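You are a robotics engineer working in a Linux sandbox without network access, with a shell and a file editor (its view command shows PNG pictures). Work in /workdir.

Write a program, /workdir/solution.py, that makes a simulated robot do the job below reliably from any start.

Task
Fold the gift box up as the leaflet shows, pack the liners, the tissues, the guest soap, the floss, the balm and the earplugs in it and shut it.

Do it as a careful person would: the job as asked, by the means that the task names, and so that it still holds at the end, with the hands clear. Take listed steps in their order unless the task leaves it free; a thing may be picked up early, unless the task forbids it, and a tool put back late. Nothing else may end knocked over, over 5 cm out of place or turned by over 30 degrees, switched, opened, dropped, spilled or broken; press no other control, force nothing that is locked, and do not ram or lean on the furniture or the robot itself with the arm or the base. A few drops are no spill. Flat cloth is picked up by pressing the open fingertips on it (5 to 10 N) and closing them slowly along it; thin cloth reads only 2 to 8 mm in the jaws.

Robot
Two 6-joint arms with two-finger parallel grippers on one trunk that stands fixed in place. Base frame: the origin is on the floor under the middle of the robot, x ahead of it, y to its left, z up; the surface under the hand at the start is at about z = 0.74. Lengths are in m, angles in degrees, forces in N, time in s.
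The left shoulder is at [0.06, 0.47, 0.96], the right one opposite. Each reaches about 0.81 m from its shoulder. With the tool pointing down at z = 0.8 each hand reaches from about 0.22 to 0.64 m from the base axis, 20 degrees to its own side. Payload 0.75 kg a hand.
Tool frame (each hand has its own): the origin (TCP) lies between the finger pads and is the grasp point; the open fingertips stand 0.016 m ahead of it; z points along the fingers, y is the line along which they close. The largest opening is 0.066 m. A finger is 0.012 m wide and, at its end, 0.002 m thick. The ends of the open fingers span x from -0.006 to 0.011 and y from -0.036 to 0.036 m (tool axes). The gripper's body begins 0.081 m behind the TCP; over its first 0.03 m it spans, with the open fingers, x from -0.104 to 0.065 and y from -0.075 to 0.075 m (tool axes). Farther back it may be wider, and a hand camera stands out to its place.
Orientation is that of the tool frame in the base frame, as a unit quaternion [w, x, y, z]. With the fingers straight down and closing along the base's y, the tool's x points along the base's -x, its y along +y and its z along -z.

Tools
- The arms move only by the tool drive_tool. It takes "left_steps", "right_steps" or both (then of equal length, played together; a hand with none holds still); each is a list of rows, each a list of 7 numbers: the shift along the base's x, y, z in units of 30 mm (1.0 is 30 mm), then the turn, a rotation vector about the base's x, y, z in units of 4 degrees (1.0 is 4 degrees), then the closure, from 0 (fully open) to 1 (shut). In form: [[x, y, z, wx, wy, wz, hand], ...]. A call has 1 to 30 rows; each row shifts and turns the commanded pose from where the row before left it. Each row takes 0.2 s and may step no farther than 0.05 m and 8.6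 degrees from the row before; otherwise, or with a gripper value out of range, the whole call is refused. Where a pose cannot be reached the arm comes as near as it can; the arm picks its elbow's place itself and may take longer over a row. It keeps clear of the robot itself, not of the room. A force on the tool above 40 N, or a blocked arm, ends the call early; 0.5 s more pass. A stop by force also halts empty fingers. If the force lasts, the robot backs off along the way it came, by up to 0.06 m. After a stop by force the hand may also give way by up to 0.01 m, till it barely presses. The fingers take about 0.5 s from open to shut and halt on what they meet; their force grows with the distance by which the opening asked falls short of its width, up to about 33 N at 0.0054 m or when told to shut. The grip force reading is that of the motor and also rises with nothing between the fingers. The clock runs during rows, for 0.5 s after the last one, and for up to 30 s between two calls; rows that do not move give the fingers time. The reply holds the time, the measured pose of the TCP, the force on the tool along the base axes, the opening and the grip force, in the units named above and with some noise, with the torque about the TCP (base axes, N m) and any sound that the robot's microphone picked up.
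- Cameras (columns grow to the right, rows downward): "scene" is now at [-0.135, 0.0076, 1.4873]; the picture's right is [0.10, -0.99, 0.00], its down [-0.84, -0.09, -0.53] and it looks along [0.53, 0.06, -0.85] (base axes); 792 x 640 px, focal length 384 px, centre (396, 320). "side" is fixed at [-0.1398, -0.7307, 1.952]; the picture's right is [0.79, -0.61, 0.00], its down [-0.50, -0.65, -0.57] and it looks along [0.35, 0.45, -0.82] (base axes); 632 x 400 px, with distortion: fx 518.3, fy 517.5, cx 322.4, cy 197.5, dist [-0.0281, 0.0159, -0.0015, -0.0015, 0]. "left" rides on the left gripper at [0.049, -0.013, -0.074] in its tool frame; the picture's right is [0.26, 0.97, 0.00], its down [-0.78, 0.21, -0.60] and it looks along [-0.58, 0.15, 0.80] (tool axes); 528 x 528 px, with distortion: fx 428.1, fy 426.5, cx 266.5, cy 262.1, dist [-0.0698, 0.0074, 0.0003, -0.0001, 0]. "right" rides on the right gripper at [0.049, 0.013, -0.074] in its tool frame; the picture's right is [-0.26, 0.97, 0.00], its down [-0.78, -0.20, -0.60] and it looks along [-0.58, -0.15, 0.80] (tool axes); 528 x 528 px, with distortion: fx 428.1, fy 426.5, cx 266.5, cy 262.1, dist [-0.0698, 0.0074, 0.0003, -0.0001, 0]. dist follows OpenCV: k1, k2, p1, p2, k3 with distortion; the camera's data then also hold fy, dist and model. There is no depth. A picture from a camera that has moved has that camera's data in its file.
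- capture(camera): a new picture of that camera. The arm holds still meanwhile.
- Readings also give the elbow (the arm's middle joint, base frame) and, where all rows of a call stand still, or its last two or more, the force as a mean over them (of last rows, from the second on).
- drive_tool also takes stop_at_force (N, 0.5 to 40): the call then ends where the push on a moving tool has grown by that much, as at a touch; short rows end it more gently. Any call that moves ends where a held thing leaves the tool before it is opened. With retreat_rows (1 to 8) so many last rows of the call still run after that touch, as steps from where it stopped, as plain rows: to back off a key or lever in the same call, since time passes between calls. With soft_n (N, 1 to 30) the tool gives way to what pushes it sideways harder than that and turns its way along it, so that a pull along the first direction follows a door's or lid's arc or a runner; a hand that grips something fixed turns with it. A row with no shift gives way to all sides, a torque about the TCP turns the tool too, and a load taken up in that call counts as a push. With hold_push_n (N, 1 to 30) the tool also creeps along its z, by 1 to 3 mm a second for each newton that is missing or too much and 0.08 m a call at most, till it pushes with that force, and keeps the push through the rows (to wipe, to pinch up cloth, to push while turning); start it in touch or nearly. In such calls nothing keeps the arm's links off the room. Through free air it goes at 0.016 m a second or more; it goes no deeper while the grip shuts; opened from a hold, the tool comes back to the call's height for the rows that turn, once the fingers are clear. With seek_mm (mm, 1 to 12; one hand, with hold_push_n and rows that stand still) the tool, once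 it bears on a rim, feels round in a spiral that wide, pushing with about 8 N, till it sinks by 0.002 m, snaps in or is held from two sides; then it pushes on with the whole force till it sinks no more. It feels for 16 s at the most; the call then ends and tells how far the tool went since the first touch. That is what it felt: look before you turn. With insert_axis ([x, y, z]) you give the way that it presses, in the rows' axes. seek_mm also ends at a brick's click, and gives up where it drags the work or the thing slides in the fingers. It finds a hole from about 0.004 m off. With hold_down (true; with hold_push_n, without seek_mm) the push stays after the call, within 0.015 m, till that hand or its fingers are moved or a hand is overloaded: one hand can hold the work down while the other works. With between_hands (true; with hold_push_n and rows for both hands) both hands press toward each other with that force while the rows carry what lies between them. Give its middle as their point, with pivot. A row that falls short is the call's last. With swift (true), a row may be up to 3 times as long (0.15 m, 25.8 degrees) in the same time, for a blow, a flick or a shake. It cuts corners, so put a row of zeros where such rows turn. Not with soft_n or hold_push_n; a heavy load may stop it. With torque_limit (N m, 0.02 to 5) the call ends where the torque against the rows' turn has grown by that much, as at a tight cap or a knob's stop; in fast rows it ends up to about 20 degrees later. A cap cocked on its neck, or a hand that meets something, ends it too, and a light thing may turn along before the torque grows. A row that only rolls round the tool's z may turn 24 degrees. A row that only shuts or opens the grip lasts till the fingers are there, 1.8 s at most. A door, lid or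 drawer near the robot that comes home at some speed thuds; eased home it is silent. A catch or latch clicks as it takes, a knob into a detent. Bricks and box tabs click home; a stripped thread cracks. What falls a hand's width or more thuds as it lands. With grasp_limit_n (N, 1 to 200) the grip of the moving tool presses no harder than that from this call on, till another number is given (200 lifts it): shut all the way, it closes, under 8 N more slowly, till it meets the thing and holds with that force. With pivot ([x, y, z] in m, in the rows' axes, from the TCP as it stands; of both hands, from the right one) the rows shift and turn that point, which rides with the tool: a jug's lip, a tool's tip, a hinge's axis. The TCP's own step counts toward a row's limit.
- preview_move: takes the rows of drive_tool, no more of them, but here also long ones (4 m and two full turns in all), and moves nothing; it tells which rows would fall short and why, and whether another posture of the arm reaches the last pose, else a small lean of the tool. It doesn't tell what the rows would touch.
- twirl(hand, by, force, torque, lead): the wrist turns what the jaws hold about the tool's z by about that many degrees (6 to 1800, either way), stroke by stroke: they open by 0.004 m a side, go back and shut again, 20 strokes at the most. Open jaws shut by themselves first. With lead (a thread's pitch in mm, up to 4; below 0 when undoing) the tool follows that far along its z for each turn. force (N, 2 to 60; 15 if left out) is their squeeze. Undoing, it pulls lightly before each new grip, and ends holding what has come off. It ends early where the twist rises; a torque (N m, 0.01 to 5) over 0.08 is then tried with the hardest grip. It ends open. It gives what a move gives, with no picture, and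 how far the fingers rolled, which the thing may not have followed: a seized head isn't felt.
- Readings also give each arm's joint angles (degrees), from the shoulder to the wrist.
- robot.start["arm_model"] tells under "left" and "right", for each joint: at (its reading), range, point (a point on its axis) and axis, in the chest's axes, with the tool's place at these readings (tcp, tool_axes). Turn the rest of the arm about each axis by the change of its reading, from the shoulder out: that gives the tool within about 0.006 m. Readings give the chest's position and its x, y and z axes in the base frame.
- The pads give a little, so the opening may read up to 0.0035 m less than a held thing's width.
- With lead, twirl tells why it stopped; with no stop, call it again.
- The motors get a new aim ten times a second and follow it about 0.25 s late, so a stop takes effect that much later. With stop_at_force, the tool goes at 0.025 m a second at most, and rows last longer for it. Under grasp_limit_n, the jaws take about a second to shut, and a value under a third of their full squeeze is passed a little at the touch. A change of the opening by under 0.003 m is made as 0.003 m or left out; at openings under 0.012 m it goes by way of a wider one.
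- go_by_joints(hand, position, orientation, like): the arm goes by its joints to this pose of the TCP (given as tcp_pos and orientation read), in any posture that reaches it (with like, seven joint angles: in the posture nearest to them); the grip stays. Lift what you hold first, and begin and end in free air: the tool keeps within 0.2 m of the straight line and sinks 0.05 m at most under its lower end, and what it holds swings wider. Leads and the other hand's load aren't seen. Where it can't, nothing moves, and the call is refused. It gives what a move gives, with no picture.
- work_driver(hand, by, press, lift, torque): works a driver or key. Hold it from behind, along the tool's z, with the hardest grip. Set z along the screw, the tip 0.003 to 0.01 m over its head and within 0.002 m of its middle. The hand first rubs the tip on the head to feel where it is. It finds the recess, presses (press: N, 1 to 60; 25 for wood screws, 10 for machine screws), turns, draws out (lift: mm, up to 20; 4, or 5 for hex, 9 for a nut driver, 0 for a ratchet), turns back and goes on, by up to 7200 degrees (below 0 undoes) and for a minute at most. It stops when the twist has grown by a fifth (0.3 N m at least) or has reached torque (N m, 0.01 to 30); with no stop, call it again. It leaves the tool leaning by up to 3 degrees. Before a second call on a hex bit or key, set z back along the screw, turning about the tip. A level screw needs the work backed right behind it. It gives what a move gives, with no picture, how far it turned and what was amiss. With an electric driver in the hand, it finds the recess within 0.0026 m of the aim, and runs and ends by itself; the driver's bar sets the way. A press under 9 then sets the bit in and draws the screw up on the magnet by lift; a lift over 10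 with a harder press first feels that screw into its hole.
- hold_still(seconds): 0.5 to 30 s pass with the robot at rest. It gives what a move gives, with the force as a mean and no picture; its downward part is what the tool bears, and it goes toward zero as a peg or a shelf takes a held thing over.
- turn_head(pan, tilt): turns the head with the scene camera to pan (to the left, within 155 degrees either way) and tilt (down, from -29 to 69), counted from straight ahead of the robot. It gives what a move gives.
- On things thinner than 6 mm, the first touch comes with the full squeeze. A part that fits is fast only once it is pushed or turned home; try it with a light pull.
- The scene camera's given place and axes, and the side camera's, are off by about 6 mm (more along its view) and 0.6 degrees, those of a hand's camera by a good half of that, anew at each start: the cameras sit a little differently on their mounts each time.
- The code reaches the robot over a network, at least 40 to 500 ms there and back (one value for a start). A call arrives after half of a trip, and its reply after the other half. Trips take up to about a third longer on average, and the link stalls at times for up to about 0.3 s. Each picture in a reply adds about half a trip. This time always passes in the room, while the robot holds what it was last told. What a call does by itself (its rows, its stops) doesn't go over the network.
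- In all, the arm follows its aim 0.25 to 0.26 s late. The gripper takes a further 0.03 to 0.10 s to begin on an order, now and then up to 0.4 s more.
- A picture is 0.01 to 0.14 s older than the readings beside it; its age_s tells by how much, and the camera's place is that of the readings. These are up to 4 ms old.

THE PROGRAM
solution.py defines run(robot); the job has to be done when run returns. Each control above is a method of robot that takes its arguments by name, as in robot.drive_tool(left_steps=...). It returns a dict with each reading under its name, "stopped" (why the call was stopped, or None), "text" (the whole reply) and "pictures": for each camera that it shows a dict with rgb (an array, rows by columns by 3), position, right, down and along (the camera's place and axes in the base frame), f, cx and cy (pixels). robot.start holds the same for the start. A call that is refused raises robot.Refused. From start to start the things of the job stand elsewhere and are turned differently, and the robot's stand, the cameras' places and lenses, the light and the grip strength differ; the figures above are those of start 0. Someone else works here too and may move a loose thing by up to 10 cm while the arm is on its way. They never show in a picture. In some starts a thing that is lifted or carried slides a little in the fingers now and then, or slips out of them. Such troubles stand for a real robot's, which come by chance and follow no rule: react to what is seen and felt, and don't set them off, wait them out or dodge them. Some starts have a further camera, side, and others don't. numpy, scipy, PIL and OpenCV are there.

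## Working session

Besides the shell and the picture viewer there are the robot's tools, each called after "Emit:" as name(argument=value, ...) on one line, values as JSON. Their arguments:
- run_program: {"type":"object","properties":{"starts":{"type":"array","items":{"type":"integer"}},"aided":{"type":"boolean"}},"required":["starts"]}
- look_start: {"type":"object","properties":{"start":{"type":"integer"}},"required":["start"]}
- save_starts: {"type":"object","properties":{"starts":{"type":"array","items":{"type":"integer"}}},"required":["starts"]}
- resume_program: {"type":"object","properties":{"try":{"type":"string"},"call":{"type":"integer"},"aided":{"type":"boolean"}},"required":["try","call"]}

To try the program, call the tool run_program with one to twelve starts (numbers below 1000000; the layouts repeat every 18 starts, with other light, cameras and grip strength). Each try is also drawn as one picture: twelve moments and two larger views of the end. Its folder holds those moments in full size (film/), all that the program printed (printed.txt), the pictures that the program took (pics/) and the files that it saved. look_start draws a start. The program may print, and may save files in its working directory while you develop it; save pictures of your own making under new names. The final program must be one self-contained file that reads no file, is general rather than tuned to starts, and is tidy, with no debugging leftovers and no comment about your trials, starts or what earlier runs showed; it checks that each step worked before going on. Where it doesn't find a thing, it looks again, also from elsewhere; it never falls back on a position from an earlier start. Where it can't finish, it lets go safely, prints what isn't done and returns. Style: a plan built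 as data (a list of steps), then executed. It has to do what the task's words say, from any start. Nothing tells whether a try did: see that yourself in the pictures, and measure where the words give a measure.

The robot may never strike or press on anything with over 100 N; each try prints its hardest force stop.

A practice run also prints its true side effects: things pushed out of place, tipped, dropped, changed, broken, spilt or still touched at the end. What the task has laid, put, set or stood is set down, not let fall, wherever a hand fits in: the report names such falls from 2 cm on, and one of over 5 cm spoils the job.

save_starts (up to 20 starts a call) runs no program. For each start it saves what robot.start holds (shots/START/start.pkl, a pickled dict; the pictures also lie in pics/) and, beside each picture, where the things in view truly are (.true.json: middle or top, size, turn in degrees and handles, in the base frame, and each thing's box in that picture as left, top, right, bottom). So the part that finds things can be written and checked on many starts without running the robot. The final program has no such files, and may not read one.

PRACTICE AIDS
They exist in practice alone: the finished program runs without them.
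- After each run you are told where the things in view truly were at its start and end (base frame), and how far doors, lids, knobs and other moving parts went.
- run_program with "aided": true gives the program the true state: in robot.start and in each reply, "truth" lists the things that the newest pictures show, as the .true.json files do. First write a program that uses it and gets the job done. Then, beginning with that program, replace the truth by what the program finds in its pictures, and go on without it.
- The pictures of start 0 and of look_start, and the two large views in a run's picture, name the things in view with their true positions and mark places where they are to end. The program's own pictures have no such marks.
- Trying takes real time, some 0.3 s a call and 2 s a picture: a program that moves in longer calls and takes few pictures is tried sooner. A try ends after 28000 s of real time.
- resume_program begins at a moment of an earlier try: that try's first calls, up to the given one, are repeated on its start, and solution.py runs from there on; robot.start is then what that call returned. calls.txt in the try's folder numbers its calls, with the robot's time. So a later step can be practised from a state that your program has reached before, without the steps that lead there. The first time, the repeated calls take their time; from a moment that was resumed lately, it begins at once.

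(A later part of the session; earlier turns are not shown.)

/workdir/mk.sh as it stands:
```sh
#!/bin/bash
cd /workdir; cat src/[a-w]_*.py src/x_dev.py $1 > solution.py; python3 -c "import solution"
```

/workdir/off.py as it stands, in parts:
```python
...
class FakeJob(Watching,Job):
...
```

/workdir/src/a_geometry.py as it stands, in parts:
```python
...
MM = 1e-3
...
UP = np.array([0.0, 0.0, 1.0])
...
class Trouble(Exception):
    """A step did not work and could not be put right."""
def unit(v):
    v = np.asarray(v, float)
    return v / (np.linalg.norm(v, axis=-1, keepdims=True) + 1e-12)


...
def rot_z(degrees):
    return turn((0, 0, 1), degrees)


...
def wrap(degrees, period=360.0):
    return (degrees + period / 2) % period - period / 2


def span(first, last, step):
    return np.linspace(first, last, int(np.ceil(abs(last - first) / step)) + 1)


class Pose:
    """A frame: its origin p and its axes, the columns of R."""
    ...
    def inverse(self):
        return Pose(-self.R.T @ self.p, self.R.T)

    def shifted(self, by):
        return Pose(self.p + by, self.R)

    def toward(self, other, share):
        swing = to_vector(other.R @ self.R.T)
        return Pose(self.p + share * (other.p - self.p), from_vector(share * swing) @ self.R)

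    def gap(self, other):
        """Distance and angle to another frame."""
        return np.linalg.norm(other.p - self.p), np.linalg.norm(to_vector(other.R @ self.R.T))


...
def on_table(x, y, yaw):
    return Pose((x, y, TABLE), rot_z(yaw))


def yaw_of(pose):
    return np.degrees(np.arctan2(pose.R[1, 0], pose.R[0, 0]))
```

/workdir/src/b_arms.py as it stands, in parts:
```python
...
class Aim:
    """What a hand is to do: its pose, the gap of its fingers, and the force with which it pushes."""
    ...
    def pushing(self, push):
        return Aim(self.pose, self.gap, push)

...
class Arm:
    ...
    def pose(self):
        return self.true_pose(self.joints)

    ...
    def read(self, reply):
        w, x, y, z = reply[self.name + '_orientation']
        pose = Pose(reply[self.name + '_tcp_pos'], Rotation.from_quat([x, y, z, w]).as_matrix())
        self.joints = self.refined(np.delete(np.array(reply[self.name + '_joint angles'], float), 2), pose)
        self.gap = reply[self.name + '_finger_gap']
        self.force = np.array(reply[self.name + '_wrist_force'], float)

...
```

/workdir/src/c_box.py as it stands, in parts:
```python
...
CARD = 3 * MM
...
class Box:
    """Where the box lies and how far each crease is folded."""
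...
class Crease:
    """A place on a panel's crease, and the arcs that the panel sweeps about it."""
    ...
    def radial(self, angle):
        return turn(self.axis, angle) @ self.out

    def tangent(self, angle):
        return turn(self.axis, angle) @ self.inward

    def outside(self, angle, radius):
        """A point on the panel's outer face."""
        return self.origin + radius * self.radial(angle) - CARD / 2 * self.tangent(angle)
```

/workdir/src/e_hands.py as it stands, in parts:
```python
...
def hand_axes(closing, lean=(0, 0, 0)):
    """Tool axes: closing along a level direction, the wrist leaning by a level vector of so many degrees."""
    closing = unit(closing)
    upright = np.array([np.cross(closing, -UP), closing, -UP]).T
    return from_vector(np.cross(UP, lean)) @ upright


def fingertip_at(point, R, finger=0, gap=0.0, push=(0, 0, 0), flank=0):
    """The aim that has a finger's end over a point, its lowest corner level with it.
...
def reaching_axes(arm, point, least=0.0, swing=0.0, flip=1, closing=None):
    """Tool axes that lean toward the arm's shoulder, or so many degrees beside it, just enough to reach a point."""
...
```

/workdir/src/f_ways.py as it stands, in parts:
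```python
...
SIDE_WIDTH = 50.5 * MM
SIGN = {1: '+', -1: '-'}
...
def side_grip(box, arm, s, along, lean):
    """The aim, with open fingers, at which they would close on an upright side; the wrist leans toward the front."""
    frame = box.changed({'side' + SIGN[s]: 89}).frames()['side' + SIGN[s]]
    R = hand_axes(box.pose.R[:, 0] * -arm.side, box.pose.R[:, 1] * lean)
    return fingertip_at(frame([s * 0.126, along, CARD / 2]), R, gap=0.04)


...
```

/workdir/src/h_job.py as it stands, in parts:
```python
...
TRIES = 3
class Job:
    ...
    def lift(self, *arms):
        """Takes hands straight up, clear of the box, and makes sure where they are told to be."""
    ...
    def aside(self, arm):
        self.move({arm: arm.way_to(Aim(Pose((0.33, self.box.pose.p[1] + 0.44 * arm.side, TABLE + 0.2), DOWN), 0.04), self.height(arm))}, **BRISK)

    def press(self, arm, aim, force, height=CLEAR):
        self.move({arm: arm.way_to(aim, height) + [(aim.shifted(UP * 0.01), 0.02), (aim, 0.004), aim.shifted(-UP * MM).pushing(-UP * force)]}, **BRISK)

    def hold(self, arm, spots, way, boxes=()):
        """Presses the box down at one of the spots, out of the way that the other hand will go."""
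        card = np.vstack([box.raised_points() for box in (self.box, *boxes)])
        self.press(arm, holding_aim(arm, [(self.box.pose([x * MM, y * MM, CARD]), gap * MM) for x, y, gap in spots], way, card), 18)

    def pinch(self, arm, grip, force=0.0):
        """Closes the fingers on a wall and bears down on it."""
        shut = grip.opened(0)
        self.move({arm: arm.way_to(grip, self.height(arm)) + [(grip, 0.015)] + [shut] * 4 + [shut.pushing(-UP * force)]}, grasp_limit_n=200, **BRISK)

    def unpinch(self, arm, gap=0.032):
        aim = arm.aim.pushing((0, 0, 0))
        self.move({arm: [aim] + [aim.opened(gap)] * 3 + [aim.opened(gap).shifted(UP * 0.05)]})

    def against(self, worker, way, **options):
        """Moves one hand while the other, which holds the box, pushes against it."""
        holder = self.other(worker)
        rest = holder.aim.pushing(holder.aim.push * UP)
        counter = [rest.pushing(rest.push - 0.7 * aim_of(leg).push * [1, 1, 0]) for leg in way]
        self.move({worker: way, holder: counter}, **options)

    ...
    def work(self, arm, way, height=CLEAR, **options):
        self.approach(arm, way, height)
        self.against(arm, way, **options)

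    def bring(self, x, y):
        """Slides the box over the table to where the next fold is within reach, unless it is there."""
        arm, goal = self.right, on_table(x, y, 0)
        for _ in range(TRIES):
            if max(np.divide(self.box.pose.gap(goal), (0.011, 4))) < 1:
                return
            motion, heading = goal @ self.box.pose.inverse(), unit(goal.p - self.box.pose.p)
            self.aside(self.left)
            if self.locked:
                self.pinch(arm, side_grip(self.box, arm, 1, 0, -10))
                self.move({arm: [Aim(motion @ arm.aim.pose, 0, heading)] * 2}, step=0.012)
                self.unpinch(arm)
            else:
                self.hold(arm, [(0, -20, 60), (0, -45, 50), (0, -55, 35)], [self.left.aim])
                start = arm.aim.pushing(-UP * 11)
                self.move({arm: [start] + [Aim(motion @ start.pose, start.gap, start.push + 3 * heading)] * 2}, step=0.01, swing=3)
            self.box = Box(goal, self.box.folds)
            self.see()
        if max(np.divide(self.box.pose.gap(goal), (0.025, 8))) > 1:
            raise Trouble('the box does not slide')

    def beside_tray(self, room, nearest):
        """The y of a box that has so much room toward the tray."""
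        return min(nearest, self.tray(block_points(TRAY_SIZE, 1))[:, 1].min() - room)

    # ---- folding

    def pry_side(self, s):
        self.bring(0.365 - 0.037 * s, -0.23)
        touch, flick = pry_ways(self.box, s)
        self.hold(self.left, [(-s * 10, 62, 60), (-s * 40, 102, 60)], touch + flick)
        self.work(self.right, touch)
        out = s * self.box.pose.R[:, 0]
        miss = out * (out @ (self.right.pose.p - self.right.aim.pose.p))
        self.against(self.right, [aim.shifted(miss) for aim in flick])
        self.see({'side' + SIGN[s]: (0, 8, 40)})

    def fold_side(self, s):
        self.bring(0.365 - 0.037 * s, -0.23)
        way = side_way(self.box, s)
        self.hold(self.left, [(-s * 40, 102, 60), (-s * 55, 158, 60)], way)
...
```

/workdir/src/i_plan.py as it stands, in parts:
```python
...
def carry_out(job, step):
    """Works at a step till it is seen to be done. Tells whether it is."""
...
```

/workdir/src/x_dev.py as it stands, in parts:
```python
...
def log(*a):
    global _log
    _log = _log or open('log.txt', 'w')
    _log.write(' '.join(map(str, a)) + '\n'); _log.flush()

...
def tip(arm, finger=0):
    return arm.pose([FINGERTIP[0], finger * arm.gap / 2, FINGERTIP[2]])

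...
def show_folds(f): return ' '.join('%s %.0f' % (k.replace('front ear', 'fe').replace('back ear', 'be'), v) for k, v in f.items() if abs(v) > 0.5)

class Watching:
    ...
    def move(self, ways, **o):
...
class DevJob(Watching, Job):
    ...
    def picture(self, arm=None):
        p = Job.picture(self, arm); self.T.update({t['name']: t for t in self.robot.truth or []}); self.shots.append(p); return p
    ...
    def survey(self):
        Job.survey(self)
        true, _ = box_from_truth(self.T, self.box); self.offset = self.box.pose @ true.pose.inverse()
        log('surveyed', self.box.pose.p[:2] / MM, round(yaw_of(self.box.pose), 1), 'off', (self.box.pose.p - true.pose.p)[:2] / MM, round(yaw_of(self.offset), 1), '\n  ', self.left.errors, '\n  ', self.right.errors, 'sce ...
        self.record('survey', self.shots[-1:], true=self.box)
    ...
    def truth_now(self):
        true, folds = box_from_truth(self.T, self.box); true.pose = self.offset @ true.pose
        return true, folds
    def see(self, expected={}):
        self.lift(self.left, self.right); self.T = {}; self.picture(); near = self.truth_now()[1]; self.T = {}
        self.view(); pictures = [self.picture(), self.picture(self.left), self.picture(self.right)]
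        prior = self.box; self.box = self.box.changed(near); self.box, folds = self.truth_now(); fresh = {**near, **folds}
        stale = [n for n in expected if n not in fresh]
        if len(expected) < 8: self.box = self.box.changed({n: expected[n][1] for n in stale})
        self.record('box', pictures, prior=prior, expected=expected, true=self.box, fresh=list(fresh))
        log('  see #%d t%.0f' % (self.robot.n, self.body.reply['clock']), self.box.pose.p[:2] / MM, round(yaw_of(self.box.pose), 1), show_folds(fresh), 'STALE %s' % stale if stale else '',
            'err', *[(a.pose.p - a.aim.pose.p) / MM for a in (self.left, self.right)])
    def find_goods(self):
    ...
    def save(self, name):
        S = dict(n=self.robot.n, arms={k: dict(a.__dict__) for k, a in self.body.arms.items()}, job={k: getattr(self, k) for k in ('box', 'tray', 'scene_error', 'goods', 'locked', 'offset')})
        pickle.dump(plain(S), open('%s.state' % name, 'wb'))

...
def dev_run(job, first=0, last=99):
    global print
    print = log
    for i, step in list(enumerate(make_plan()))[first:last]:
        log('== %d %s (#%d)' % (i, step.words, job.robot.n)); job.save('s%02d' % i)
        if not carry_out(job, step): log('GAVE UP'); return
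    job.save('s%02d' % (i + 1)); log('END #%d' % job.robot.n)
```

```bash
cd /workdir; ls runs | tail -12; ./lg 4 | cut -c1-260; grep -n "def drag" -A32 src_old/f_job.py
```

```text
071_start16
072_start16
073_start16
074_start16
075_start16
076_start16
077_start16
078_start16
080_start0
080_start12
080_start5
080_start9
######## /workdir/runs/080_start0
== 0 find the box and the tray (#0)
== 1 lift the far side off the table (#36)
  see #45 t77 [ 355.3 -233.3] -8.2   err [-0.3  0.5 -0.3] [-1.2 -1.7 -0.9]
  see #54 t94 [ 336.8 -229.1] -6.6   err [-0.4  0.6  0.2] [ 0.3 -2.1  0.5]
  see #63 t110 [ 333.1 -230.8] -6.1   err [-0.7  1.2  0.2] [-0.7 -1.5 -0.5]
  see #74 t143 [ 331.1 -226.9] -6.4 side+ 1  err [-1.4  2.5 -0.7] [ 0.1 -1.5  0.1]
  see #83 t160 [ 329.3 -229.6] -6.4 side+ 1  err [-1.2  0.9 -1.5] [-0.7 -2.5 -1.3]
  see #92 t177 [ 329.9 -228.9] -6.3 side+ 1  err [-0.  -0.3 -1.2] [-0.1 -1.4 -0.8]
  see #101 t194 [ 329.6 -230.9] -6.5 side+ 1  err [-1.1  1.4 -0.9] [ 0.3 -1.2 -0.2]
  see #112 t226 [ 327.2 -226.9] -6.8 side+ 20  err [-0.6  0.8 -1.5] [ 0.7 -0.7  0.7]
== 2 fold the far side up (#112)
  see #121 t243 [ 331.8 -228.8] -6.6 side+ 20  err [-0.7  1.4 -2.7] [ 2.  -0.5 -0.1]
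  see #130 t260 [ 330.  -229.9] -6.7 side+ 20  err [ 0.2  1.  -1.5] [ 0.3 -1.  -0.4]
  see #139 t276 [ 331.  -229.6] -6.7 side+ 20  err [-0.5  1.3 -2.2] [ 0.9 -0.5 -0.7]
  see #151 t312 [ 328. -228.] -7.5 side+ 82 be+ -7 fe- 1 fe+ -6  err [-1.   0.4  4.7] [ 1.  -1.5  0.3]
== 3 lift the near side off the table (#151)
  see #160 t330 [ 406.1 -226.9] -6.6 side+ 82 be+ -7 fe+ -6  err [-0.6  1.1 -0.6] [ 1.3 -2.1  0. ]
  see #169 t347 [ 405.7 -227.9] -6.8 side+ 82 be+ -7 fe+ -6  err [-1.1  0.7 -0.6] [ 1.8 -1.7  0.2]
  see #178 t365 [ 405.1 -228.8] -6.6 side+ 82 be+ -7 fe+ -6  err [-0.3  0.7 -1.2] [ 1.3 -1.6  0.7]
  see #190 t396 [ 406.9 -228.6] -5.5 fe+ -6 side+ 82 fe- 1 be+ -7  err [-0.  -1.6  6.1] [ 1.4 -1.9  1. ]
  see #199 t413 [ 404.3 -230.1] -5.5 side+ 82 be+ -7 fe+ -6 fe- 1  err [ 0.8 -0.5 -0.1] [ 1.5 -2.4  1. ]
  see #208 t430 [ 404.1 -229.9] -5.6 side+ 82 be+ -7 fe+ -6 fe- 1  err [ 1.   0.3 -0.1] [ 1.6 -1.4  1. ]
  see #217 t447 [ 404.1 -230.2] -5.6 side+ 82 be+ -7 fe+ -6 fe- 1  err [ 1.4  0.3 -0.5] [ 1.4 -2.3  0.7]
  see #227 t476 [ 404.8 -229.1] -4.6 fe+ -6 side+ 82 fe- 1 be+ -7  err [ 1.3 -1.   5.2] [ 1.  -2.5  1.5]
  see #236 t493 [ 403.3 -229.7] -4.7 side+ 82 be+ -7 fe+ -6 fe- 1  err [1.3 0.  0.5] [ 1.5 -2.7  2. ]
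  see #245 t510 [ 403.3 -229.6] -4.7 side+ 82 be+ -7 fe+ -6 fe- 1  err [1.8 0.4 1.1] [ 0.6 -2.1  1.8]
  see #254 t527 [ 403.3 -229.7] -4.7 side+ 82 be+ -7 fe+ -6 fe- 1  err [1.9 1.3 1.4] [ 1.  -2.3  2.7]
  see #264 t556 [ 402.3 -227.7] -4.2 fe+ -6 side+ 82 fe- 1 be+ -7  err [ 2.1 -0.3  7. ] [ 1.7 -2.1  3.8]
GAVE UP
######## /workdir/runs/080_start12
== 0 find the box and the tray (#0)
== 1 lift the far side off the table (#36)
  see #45 t87 [ 337.7 -216.7] -4.2   err [-2.8  0.1 -0.5] [-0.8 -1.1  0.1]
  see #54 t105 [ 329.7 -230.7] -2.5   err [ 0.6 -1.1 -1.1] [-0.2 -0.7 -2.7]
  see #65 t139 [ 329.7 -225.7] -2.7 side+ 18  err [-1.5  0.7  0.6] [-1.7 -0.9  0.7]
== 2 fold the far side up (#65)
  see #77 t177 [ 325.7 -222.1] -3.7 side+ 83 be+ -9 fe+ -9  err [-0.3  0.7  6.8] [-1.7 -0.9 -0.6]
== 3 lift the near side off the table (#77)
  see #86 t196 [ 404.3 -226. ] -3.0 side+ 83 be+ -9 fe+ -9  err [-2.2 -0.2 -1.1] [-0.4 -1.1 -2.2]
  see #96 t226 [ 406.  -225.7] -1.7 side- 7 fe+ -9 fe- 1 side+ 83 be+ -9  err [-0.6  0.6  5.5] [-2.   0.5 -0.7]
== 4 fold the near side up (#96)
  see #108 t265 [ 408.1 -222.9] -0.7 side- 82 fe+ -9 be- -6 fe- -6 side+ 83 be+ -9  err [-0.9 -3.2  5.1] [-0.6  0.1 -0.6]
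== 5 fold the far back ear in (#108)
  see #117 t284 [ 374.9 -226.5] 0.7 side- 82 side+ 82 be- -6 be+ -9 fe- -6  err [-0.2 -1.1 -0.6] [-0.   0.6 -0.3]
  see #130 t318 [ 375.7 -222.5] 0.7 be+ 91 fe- -6 side+ 78 side- 82  err [ 0.6 -0.8 -0.6] [-2.8 -1.1  0.3]
== 6 fold the near back ear in (#130)
  see #143 t354 [ 374.6 -218.9] 1.0 be- 91 fe+ -9 side- 76 fe- -6 be+ 91  err [-0.3  0.4  1.8] [-1.8 -0.3 -1.8]
== 7 fold the far front ear in (#143)
  see #156 t399 [ 369.1 -219. ] -0.7 fe+ 90 fe- -6 side+ 82 side- 76 be+ 91  err [-1.1 -1.9 -0.7] [-3.2 -0.5 -0.9]
== 8 fold the near front ear in (#156)
  see #170 t446 [ 369.8 -216.9] 0.1 fe- 90 side- 78 fe+ 90 be- 91 side+ 82 be+ 91  err [-0.5 -1.9  1.6] [-0.1 -0.9 -0.9]
== 9 bend the front wall up (#170)
  see #184 t492 [ 367.9 -219.5] 1.0 side+ 84 be+ 89 fe+ 89 front 29 rim 1 be- 91 fe- 89  err [-1.2 -1.  -0.3] [-0.1  0.3 -3.1]
== 10 fold the wall top over (#184)
  see #193 t517 [ 368.  -226.5] 1.8 inner 1 rim 62 front 12 fe- 89 fe+ 89 side- 78 side+ 84 be- 91 be+ 89  err [-1.7  0.2 -0.3] [-1.   0.1 -0.9]
== 11 press the inner wall down till its tabs click (#193)
  see #202 t538 [ 340.  -137.6] 2.3 be- 91 side- 78 fe- 89 be+ 89 side+ 83 fe+ 89 front 16 inner 1 rim 61  err [-1.9 -2.6 -1.3] [ 0.1  0.8 -0.8]
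  see #211 t555 [ 329.8 -131.8] 1.8 be- 91 be+ 89 side- 78 side+ 83 fe- 89 fe+ 89 front 16 inner 1 rim 61  err [-1.7 -2.9 -1.5] [-0.1  1.3 -1.4]
   #216 drive_tool: stopped in row 17 (left hand): the force on the tool passed its limit at 40 N (the readings are from after the stop); the commanded pose is now the measured one
press the inner wall down till its tabs click: an arm was stopped: stopped in row 17 (left hand): the force on the tool passed its limit at 40 N (the readings are from after the stop); the commanded pose is now the measured one
  see #227 t595 [ 332.3 -132. ] 1.7 inner 13 rim 63 be- 92 be+ 92 front 47 fe- 90 fe+ 90 STALE ['flap', 'side+', 'side-', 'wing-'] err [-0.3  0.6  0.7] [-0.2 -0.7  1.3]
   #232 drive_tool: stopped in row 18 (left hand): the force on the tool passed its limit at 40 N (the readings are from after the stop); the commanded pose is now the measured one
press the inner wall down till its tabs click: an arm was stopped: stopped in row 18 (left hand): the force on the tool passed its limit at 40 N (the readings are from after the stop); the commanded pose is now the measured one
  see #243 t634 [ 334.1 -130.9] 1.5 inner 20 rim 62 be- 92 be+ 92 front 51 fe- 90 fe+ 90 STALE ['flap', 'side+', 'side-', 'wing-'] err [-0.3  2.4  0.5] [-0.3  0.2  1.5]
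   #248 drive_tool: stopped in row 22 (left hand): the force on the tool passed its limit at 40 N (the readings are from after the stop); the commanded pose is now the measured one
press the inner wall down till its tabs click: an arm was stopped: stopped in row 22 (left hand): the force on the tool passed its limit at 40 N (the readings are from after the stop); the commanded pose is now the measured one
  see #259 t675 [ 336.  -127.1] 1.7 inner 37 be- 91 be+ 92 rim 60 fe- 90 front 51 side- 81 STALE ['flap', 'side+', 'front ear+', 'wing-'] err [-0.1  0.9  0.5] [ 0.1 -1.2  1.2]
GAVE UP
######## /workdir/runs/080_start5
== 0 find the box and the tray (#0)
== 1 lift the far side off the table (#36)
  see #45 t88 [ 324. -202.] 31.0   err [ 0.7  1.8 -0.2] [-1.  -0.2 -0.6]
  see #54 t107 [ 314.9 -223.7] 28.9   err [-1.8 -0.3 -2.1] [-0.  -2.2 -1. ]
  see #63 t125 [ 320.  -224.1] 28.2   err [-0.7  1.4 -1.3] [-1.9 -0.6 -0.8]
lift the far side off the table: the box does not slide
  see #68 t127 [ 320.1 -224.2] 28.2  STALE ['side+', 'back ear+', 'wing+', 'side-', 'front ear-'] err [-0.1  1.4 -1.1] [0.7 0.2 0. ]
  see #77 t146 [ 316.8 -228.8] 27.7   err [-0.4  0.6 -2.2] [ 0.2 -3.4 -1.6]
  see #86 t164 [ 329.5 -224.9] 26.1   err [-1.6  0.7 -1.1] [-0.8  1.4 -1.3]
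  see #95 t182 [ 325.2 -227.7] 25.6   err [-2.1  1.   0.3] [-0.2  2.4 -0.8]
lift the far side off the table: the box does not slide
  see #100 t184 [ 325.2 -227.7] 25.6  STALE ['side+', 'back ear+', 'wing+', 'side-', 'front ear-'] err [-0.2  0.9  0.9] [ 0.7  2.9 -0. ]
  see #109 t202 [ 322.9 -228.7] 25.5   err [-2.6  2.5 -0.7] [-0.1  1.3 -1.8]
  see #118 t221 [ 327.6 -224.9] 25.2   err [-1.9  0.4  0.1] [-0.6  2.5 -0.8]
  see #127 t239 [ 326.8 -225.8] 24.9   err [ 0.5 -0.4  0.2] [-1.3  2.4  0.9]
lift the far side off the table: the box does not slide
  see #132 t241 [ 326.8 -225.8] 24.9  STALE ['side+', 'back ear+', 'wing+', 'side-', 'front ear-'] err [ 0.6  0.3 -0.7] [-0.3  4.   0.7]
GAVE UP
######## /workdir/runs/080_start9
== 0 find the box and the tray (#0)
== 1 lift the far side off the table (#36)
  see #45 t78 [ 335.1 -237.7] 8.7   err [-0.1  1.5 -0.5] [ 0.3 -1.5 -0.4]
  see #54 t94 [ 328.9 -231.7] 7.9   err [ 0.3 -1.  -0.3] [ 0.6 -1.3 -1.7]
  see #63 t111 [ 322.9 -230.8] 7.9   err [-0.4  0.6  0.2] [-1.5 -1.6  0.3]
  see #73 t137 [ 319.2 -227.9] 6.3 fe- 1 fe+ 1  err [-1.1  1.2  1.9] [-2.  -1.  -0.8]
  see #82 t153 [ 324.  -228.8] 5.7 fe+ 1 fe- 1  err [-0.3 -1.8 -0.3] [-1.7  0.1 -1. ]
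  see #91 t169 [ 324.9 -228.6] 5.6 fe+ 1 fe- 1  err [ 2.3 -0.7  0.3] [-1.  -1.3  1.9]
  see #100 t185 [ 325.1 -228.6] 5.5 fe+ 1 fe- 1  err [ 0.4 -1.1 -0.4] [-1.  -1.2  0. ]
  see #110 t212 [ 322.1 -226.2] 4.6 side+ 3 fe- 1 fe+ 1  err [-0.4  0.4  0.3] [-2.2 -0.9  1.3]
  see #119 t227 [ 325.2 -228.2] 4.1 side+ 3 fe+ 1 fe- 1  err [ 0.3 -0.2 -1.9] [-2.1 -0.2  0.6]
  see #128 t243 [ 324.9 -229.7] 3.9 side+ 3 fe+ 1 fe- 1  err [-0.2 -0.1 -0.5] [-1.7  0.   0.4]
  see #138 t269 [ 323.  -227.7] 3.5 side+ 22 fe- 1 fe+ 1  err [-1.8  1.8  0.8] [-2.4 -0.5  2.2]
== 2 fold the far side up (#138)
  see #149 t303 [ 320.6 -224. ] 2.7 side+ 83 rim 1 be+ -9 fe+ -8 fe- 1  err [-0.1 -2.9  4.8] [-4.2 -0.6  0.9]
== 3 lift the near side off the table (#149)
  see #158 t320 [ 401.8 -228.8] -0.2 side+ 82 be+ -9 fe+ -8  err [-0.9 -0.5  0.2] [-4.1 -0.   1. ]
  see #168 t347 [ 400.2 -225.6] 0.2 fe+ -8 side+ 82 fe- 1 be+ -8  err [ 0.4 -1.   5.5] [-3.7 -0.6  0.8]
  see #178 t374 [ 398.8 -223.2] 0.3 fe+ -8 fe- 1 side+ 82 be+ -8  err [ 1.5  0.3 -3.6] [-4.5 -1.4  1.6]
lift the near side off the table: an arm was stopped: right hand out of reach, approached as far as the arm can: row 6 (row 6: the arm would meet the robot's body; short by 0.004 m and 0.0 degrees)
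  see #192 t402 [ 391.7 -211.8] 1.0 fe+ -8 fe- 1 side+ 82 be+ -8 STALE ['back', 'flap', 'wing-'] err [-0.8 -1.  -1.3] [-0.4 -1.7 -0.9]
GAVE UP
55:    def drag(self, goal, spots):
56-        """Slides the box over the table under the hands."""
57-        axes = {arm: reaching_axes(arm, max(goal(spot), self.box.pose(spot), key=lambda p: np.linalg.norm(p - arm.shoulder)), 12)
58-                for arm, spot in spots.items()}
59-        self.move({arm: self.pressing(arm, fingertip_at(self.box.pose(spot), axes[arm]), 8) for arm, spot in spots.items()})
60-        ways = {arm: [] for arm in spots}
61-        for share in (0.1, 0.4, 0.7, 1.0):
62-            for arm, spot in spots.items():
63-                drag = 3 * unit(goal(spot) - self.box.pose(spot))
64-                ways[arm].append(fingertip_at(self.box.pose.toward(goal, share)(spot) - UP * MM, axes[arm], push=drag - 8 * UP))
65-        self.move(ways, step=0.01)
66-        self.box = Box(goal, self.box.folds)
67-        self.stand_off(*spots)
68-
69-    def slide(self, arm, goal):
70-        """Slides the box under the hand that holds it."""
71-        motion = goal @ self.box.pose.inverse()
72-        push = arm.aim.push * UP * 0.6
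73-        self.move({arm: [arm.aim.pushing(push), Aim(motion @ arm.aim.pose, arm.aim.gap, push + 3 * unit(goal.p - self.box.pose.p))]}, step=0.01)
74-        self.move({arm: [arm.aim.pushing(push / 0.6)]})
75-        self.box = Box(goal, self.box.folds)
76-
77-    def ear_way(self, end, s, peak=135):
78-        """Takes an ear's far end between the fingers, low down, and turns it well past square."""
79-        arm, name = self.right, end + ' ear' + SIGN[s]
80-        crease, first = Crease(self.box, name, s * 0.111), self.box.folds[name]
81-        sense = np.sign(crease.axis @ UP)
82-
83-        def at(angle, limits, back=0.0, force=0.0):
84-            skew = np.clip(angle - np.interp(angle, [60, 140], [0, 22]), *limits) - angle
85-            R = hand_axes(-sense * crease.tangent(angle + skew) * [1, 1, 0])
86-            point = crease.outside(angle, 0.046) - (back + abs(np.sin(np.radians(skew))) * TIP_WIDTH / 2) * crease.tangent(angle)
87-            return fingertip_at(point, R, sense, 0.013 + 2 * back + 0.0002 * max(skew, 0), force * crease.tangent(angle))
```

```bash
cd /workdir; python3 - <<'E'
import re
p='src/h_job.py'; s=open(p).read()
a=s.index("    def bring(self, x, y):"); b=s.index("    def beside_tray")
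s=s[:a]+'''    def bring(self, x, y):
        """Slides the box over the table to where the next fold is within reach, unless it is there."""
        goal = on_table(x, y, 0)
        for attempt in range(TRIES + 1):
            distance, angle = self.box.pose.gap(goal)
            flat = self.box.folds['front'] < 8
            skew = angle > 4 + attempt and (flat or self.locked)
            if distance < 0.01 + 0.003 * attempt and not skew:
                return
            if attempt == TRIES:
                raise Trouble('the box does not slide')
            if self.locked:
                self.carry(goal)
            elif skew:
                self.drag(goal)
            else:
                self.slide(Pose(goal.p, self.box.pose.R))
            self.see()

    def drag(self, goal):
        """Turns and slides the box with a fingertip on each end."""
        ways = {}
        for arm, spot in ((self.left, (0, 0.15, CARD)), (self.right, (0, -0.17, CARD))):
            start, end = self.box.pose(spot), goal(spot)
            R = reaching_axes(arm, max(start, end, key=lambda point: np.linalg.norm(point - arm.shoulder)), 12)
            self.press(arm, fingertip_at(start, R), 8)
            ways[arm] = [fingertip_at(self.box.pose.toward(goal, share)(spot) - UP * MM, R, push=3 * unit(end - start) - 8 * UP)
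                         for share in (0.1, 0.4, 0.7, 1.0, 1.0)]
        self.move(ways, step=0.01)
        self.box = Box(goal, self.box.folds)

    def slide(self, goal):
        """Slides the box under a hand that presses on its floor."""
        arm, shift = self.right, goal.p - self.box.pose.p
        self.aside(self.left)
        self.hold(arm, [(0, -20, 60), (0, -45, 50), (0, -55, 35)], [self.left.aim])
        start = arm.aim.pushing(-UP * 11)
        self.move({arm: [start] + [start.shifted(shift).pushing(start.push + 4 * unit(shift))] * 3}, step=0.01)
        self.box = Box(goal, self.box.folds)

    def carry(self, goal):
        """Slides the box by its far side."""
        arm = self.right
        self.aside(self.left)
        self.pinch(arm, side_grip(self.box, arm, 1, 0, -10))
        self.move({arm: [Aim(goal @ self.box.pose.inverse() @ arm.aim.pose, 0, unit(goal.p - self.box.pose.p))] * 2}, step=0.012)
        self.unpinch(arm)
        self.box = Box(goal, self.box.folds)

'''+s[b:]
open(p,'w').write(s)
p='src/x_dev.py'; s=open(p).read()
s=s.replace("        if not carry_out(job, step): log('GAVE UP'); return","        if not carry_out(job, step._replace(action=getattr(type(job), step.action.__name__))): log('GAVE UP'); return")
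s=s.replace("""show_folds(fresh), 'STALE %s' % stale if stale else '',
            'err', *[(a.pose.p - a.aim.pose.p) / MM for a in (self.left, self.right)])""","""show_folds({n: v for n, v in fresh.items() if n in expected or abs(v - prior.folds[n]) > 3}), 'STALE %s' % stale if 0 < len(stale) and len(expected) < 8 else '')""")
open(p,'w').write(s)
E
cat > exp.py <<'E'
def pry_test(box, s, lean=3, push=9, down=4, peak=12, step=6, gap=0.055):
    crease = Crease(box, 'side' + SIGN[s])
    def at(angle, beyond=0.0, radial=0.0, down=0.0):
        force = -radial * crease.radial(angle) + min(angle / 10, 2.5) * crease.tangent(angle) - down * UP
        R = hand_axes(box.pose.R[:, 0], crease.out * (lean - 0.2 * angle))
        return fingertip_at(crease.outside(angle, SIDE_WIDTH + beyond), R, s, gap, force)
    start = at(0, 7 * MM)
    touch = [start.shifted(UP * 0.03), (start.shifted(UP * 0.01), 0.02), (at(0, 7 * MM, down=down), 0.004), (at(0, 0, 3, down), 0.003), at(0, 0, push, down)]
    return touch, [at(0, 0, push, down)] * 2 + [at(a, 0, push) for a in span(0, peak, step)], [at(peak, 8 * MM), at(peak, 8 * MM).shifted(UP * .03)]

def rel(j, tag, s):
    j.T = {}; j.picture(); b, f = j.truth_now(); R = j.right; L = j.left
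    t = b.pose.inverse()(tip(R, s)) / MM
    return '%s tip(%.1f z%.1f) F(%.0f %.0f) box %.1f a=%.1f' % (tag, abs(t[0]) - 152, t[2], R.force[0], R.force[2], (b.pose.p[0] - j.box.pose.p[0]) / MM, f.get('side' + SIGN[s], np.nan))

def run(robot):
    j = DevJob(robot); j.survey(); j.save('s01'); j.bring(0.328, -0.23); log('#%d' % j.robot.n); j.save('a')
    s = 1
    for v in (dict(), dict(lean=10), dict(lean=10, push=15), dict(lean=20, push=15), dict(lean=3, push=15), dict(lean=10, push=15, down=8), dict(lean=10, push=22)):
        touch, flick, away = pry_test(j.box, s, **v)
        j.hold(j.left, [(-s * 10, 62, 60), (-s * 40, 102, 60)], touch + flick)
        j.work(j.right, touch)
        a = rel(j, 'touch', s)
        out = s * j.box.pose.R[:, 0]
        miss = out * (out @ (j.right.pose.p - j.right.aim.pose.p))
        j.against(j.right, [aim.shifted(miss) for aim in flick])
        b = rel(j, 'peak', s); j.robot.hold_still(seconds=2); c = rel(j, 'later', s)
        log(v, '\n   ', a, '|', b, '|', c.split()[-1])
        j.against(j.right, away); j.lift(j.left, j.right); j.T = {}; j.picture(); j.box = Box(j.truth_now()[0].pose)
E
./mk.sh exp.py; python3 off.py 5,9 1 | head -40
```

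```text
######## layout 5
   CLOSE hands/deck [100   4 100] at [0 5 0] of 7 in pry_side/bring/drag/press
   CLOSE hands/deck [100   4  63] at [0 0 2] of 4 in pry_side/bring/drag/press
   CLOSE hands/deck [100   9  75] at [0 0 0] of 5 in pry_side/bring/drag
== 1 lift the far side off the table ok 213 rows 0.4s
== 2 fold the far side up ok 148 rows 0.3s
   CLOSE hands/deck [64 11 74] at [3 2 0] of 5 in pry_side/work/against
== 3 lift the near side off the table ok 180 rows 0.5s
   CLOSE hands/deck [42  8 74] at [23  1  0] of 48 in fold_side/work/against
== 4 fold the near side up ok 153 rows 0.4s
== 5 fold the far back ear in ok 195 rows 0.6s
== 6 fold the near back ear in ok 130 rows 0.4s
== 7 fold the far front ear in ok 179 rows 0.4s
   CLOSE hands/deck [38 11 63] at [9 1 0] of 30 in fold_ear/work/against
== 8 fold the near front ear in ok 205 rows 0.6s
== 9 bend the front wall up ok 176 rows 0.3s
== 10 fold the wall top over ok 99 rows 0.1s
== 11 press the inner wall down till its tabs click ok 237 rows 0.5s
== 12 bend the back wall up ok 237 rows 0.4s
== 13 fold the far wing in ok 194 rows 0.2s
== 14 fold the near wing in ok 171 rows 0.2s
== 15 fold the flap in ok 147 rows 0.2s
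== 16 pack the liners ok 222 rows 0.5s
== 17 pack the tissues ok 108 rows 0.4s
== 18 pack the guest soap ok 114 rows 0.3s
== 19 pack the floss ok 117 rows 0.4s
== 20 pack the balm ok 103 rows 0.7s
== 21 pack the earplugs ok 107 rows 0.3s
== 22 shut the lid ok 151 rows 0.2s
rows 3586 calls 230 time 924.2
######## layout 9
== 1 lift the far side off the table ok 202 rows 0.4s
== 2 fold the far side up ok 148 rows 0.3s
   CLOSE hands/deck [64 11 74] at [3 2 0] of 5 in pry_side/work/against
== 3 lift the near side off the table ok 180 rows 0.5s
   CLOSE hands/deck [42  8 74] at [23  1  0] of 48 in fold_side/work/against
== 4 fold the near side up ok 153 rows 0.4s
== 5 fold the far back ear in ok 195 rows 0.6s
== 6 fold the near back ear in ok 130 rows 0.4s
== 7 fold the far front ear in ok 179 rows 0.4sTraceback (most recent call last):
  File "/workdir/off.py", line 42, in <module>
    ok=carry_out(j,step)
  File "<string>", line 1463, in carry_out
  File "<string>", line 1306, in fold_ear
  File "<string>", line 1225, in work
  File "<string>", line 1218, in against
  File "<string>", line 1546, in move
  File "/workdir/off.py", line 4, in <lambda>
    log=lambda *a: print(*a,flush=True)
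                   ~~~~~^^^^^^^^^^^^^^^
BrokenPipeError: [Errno 32] Broken pipe
Exception ignored on flushing sys.stdout:
BrokenPipeError: [Errno 32] Broken pipe
```

```bash
cd /workdir; python3 - <<'E'
p='src/h_job.py'; s=open(p).read()
s=s.replace('''        for arm, spot in ((self.left, (0, 0.15, CARD)), (self.right, (0, -0.17, CARD))):
            start, end''','''        for arm, along in ((self.left, 0.15), (self.right, -0.17)):
            spot = rot_z(np.clip(-yaw_of(self.box.pose) / 2, -25, 25)) @ [0, along, CARD]
            start, end''').replace("key=lambda point: np.linalg.norm(point - arm.shoulder)), 12)","key=lambda point: np.linalg.norm(point - arm.shoulder)), 6)")
open(p,'w').write(s)
E
./mk.sh exp.py; cat > t30.py <<'E'
import sys; sys.argv=['x']; __name__='lib'
exec(open('off.py').read())
for i in range(18):
    j=FakeJob(i); log('layout',i,j.box.pose.p[:2]/MM,round(wrap(yaw_of(j.box.pose)))); j.bring(.328,-.23)
E
python3 t30.py
```

```text
layout 0 [ 419. -243.] -12
layout 1 [ 377. -150.] 19
layout 2 [ 410. -216.] -33
   CLOSE hands/deck [100   7 100] at [0 3 0] of 5 in bring/drag
   CLOSE hands/deck [100   9 100] at [0 0 0] of 2 in bring/see/view/lift
layout 3 [ 428. -247.] 5
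layout 4 [311. -92.] 17
layout 5 [360. -82.] 37
layout 6 [397. -96.] 21
layout 7 [ 329. -205.] 0
layout 8 [ 451. -179.] -30
layout 9 [ 340. -287.] 14
layout 10 [ 386. -197.] 15
layout 11 [ 344. -209.] 28
layout 12 [392. -92.] -5
layout 13 [ 351. -198.] 20
layout 14 [ 327. -191.] 0
layout 15 [ 412. -143.] -16
layout 16 [ 339. -138.] 2
layout 17 [ 446. -280.] -5
```

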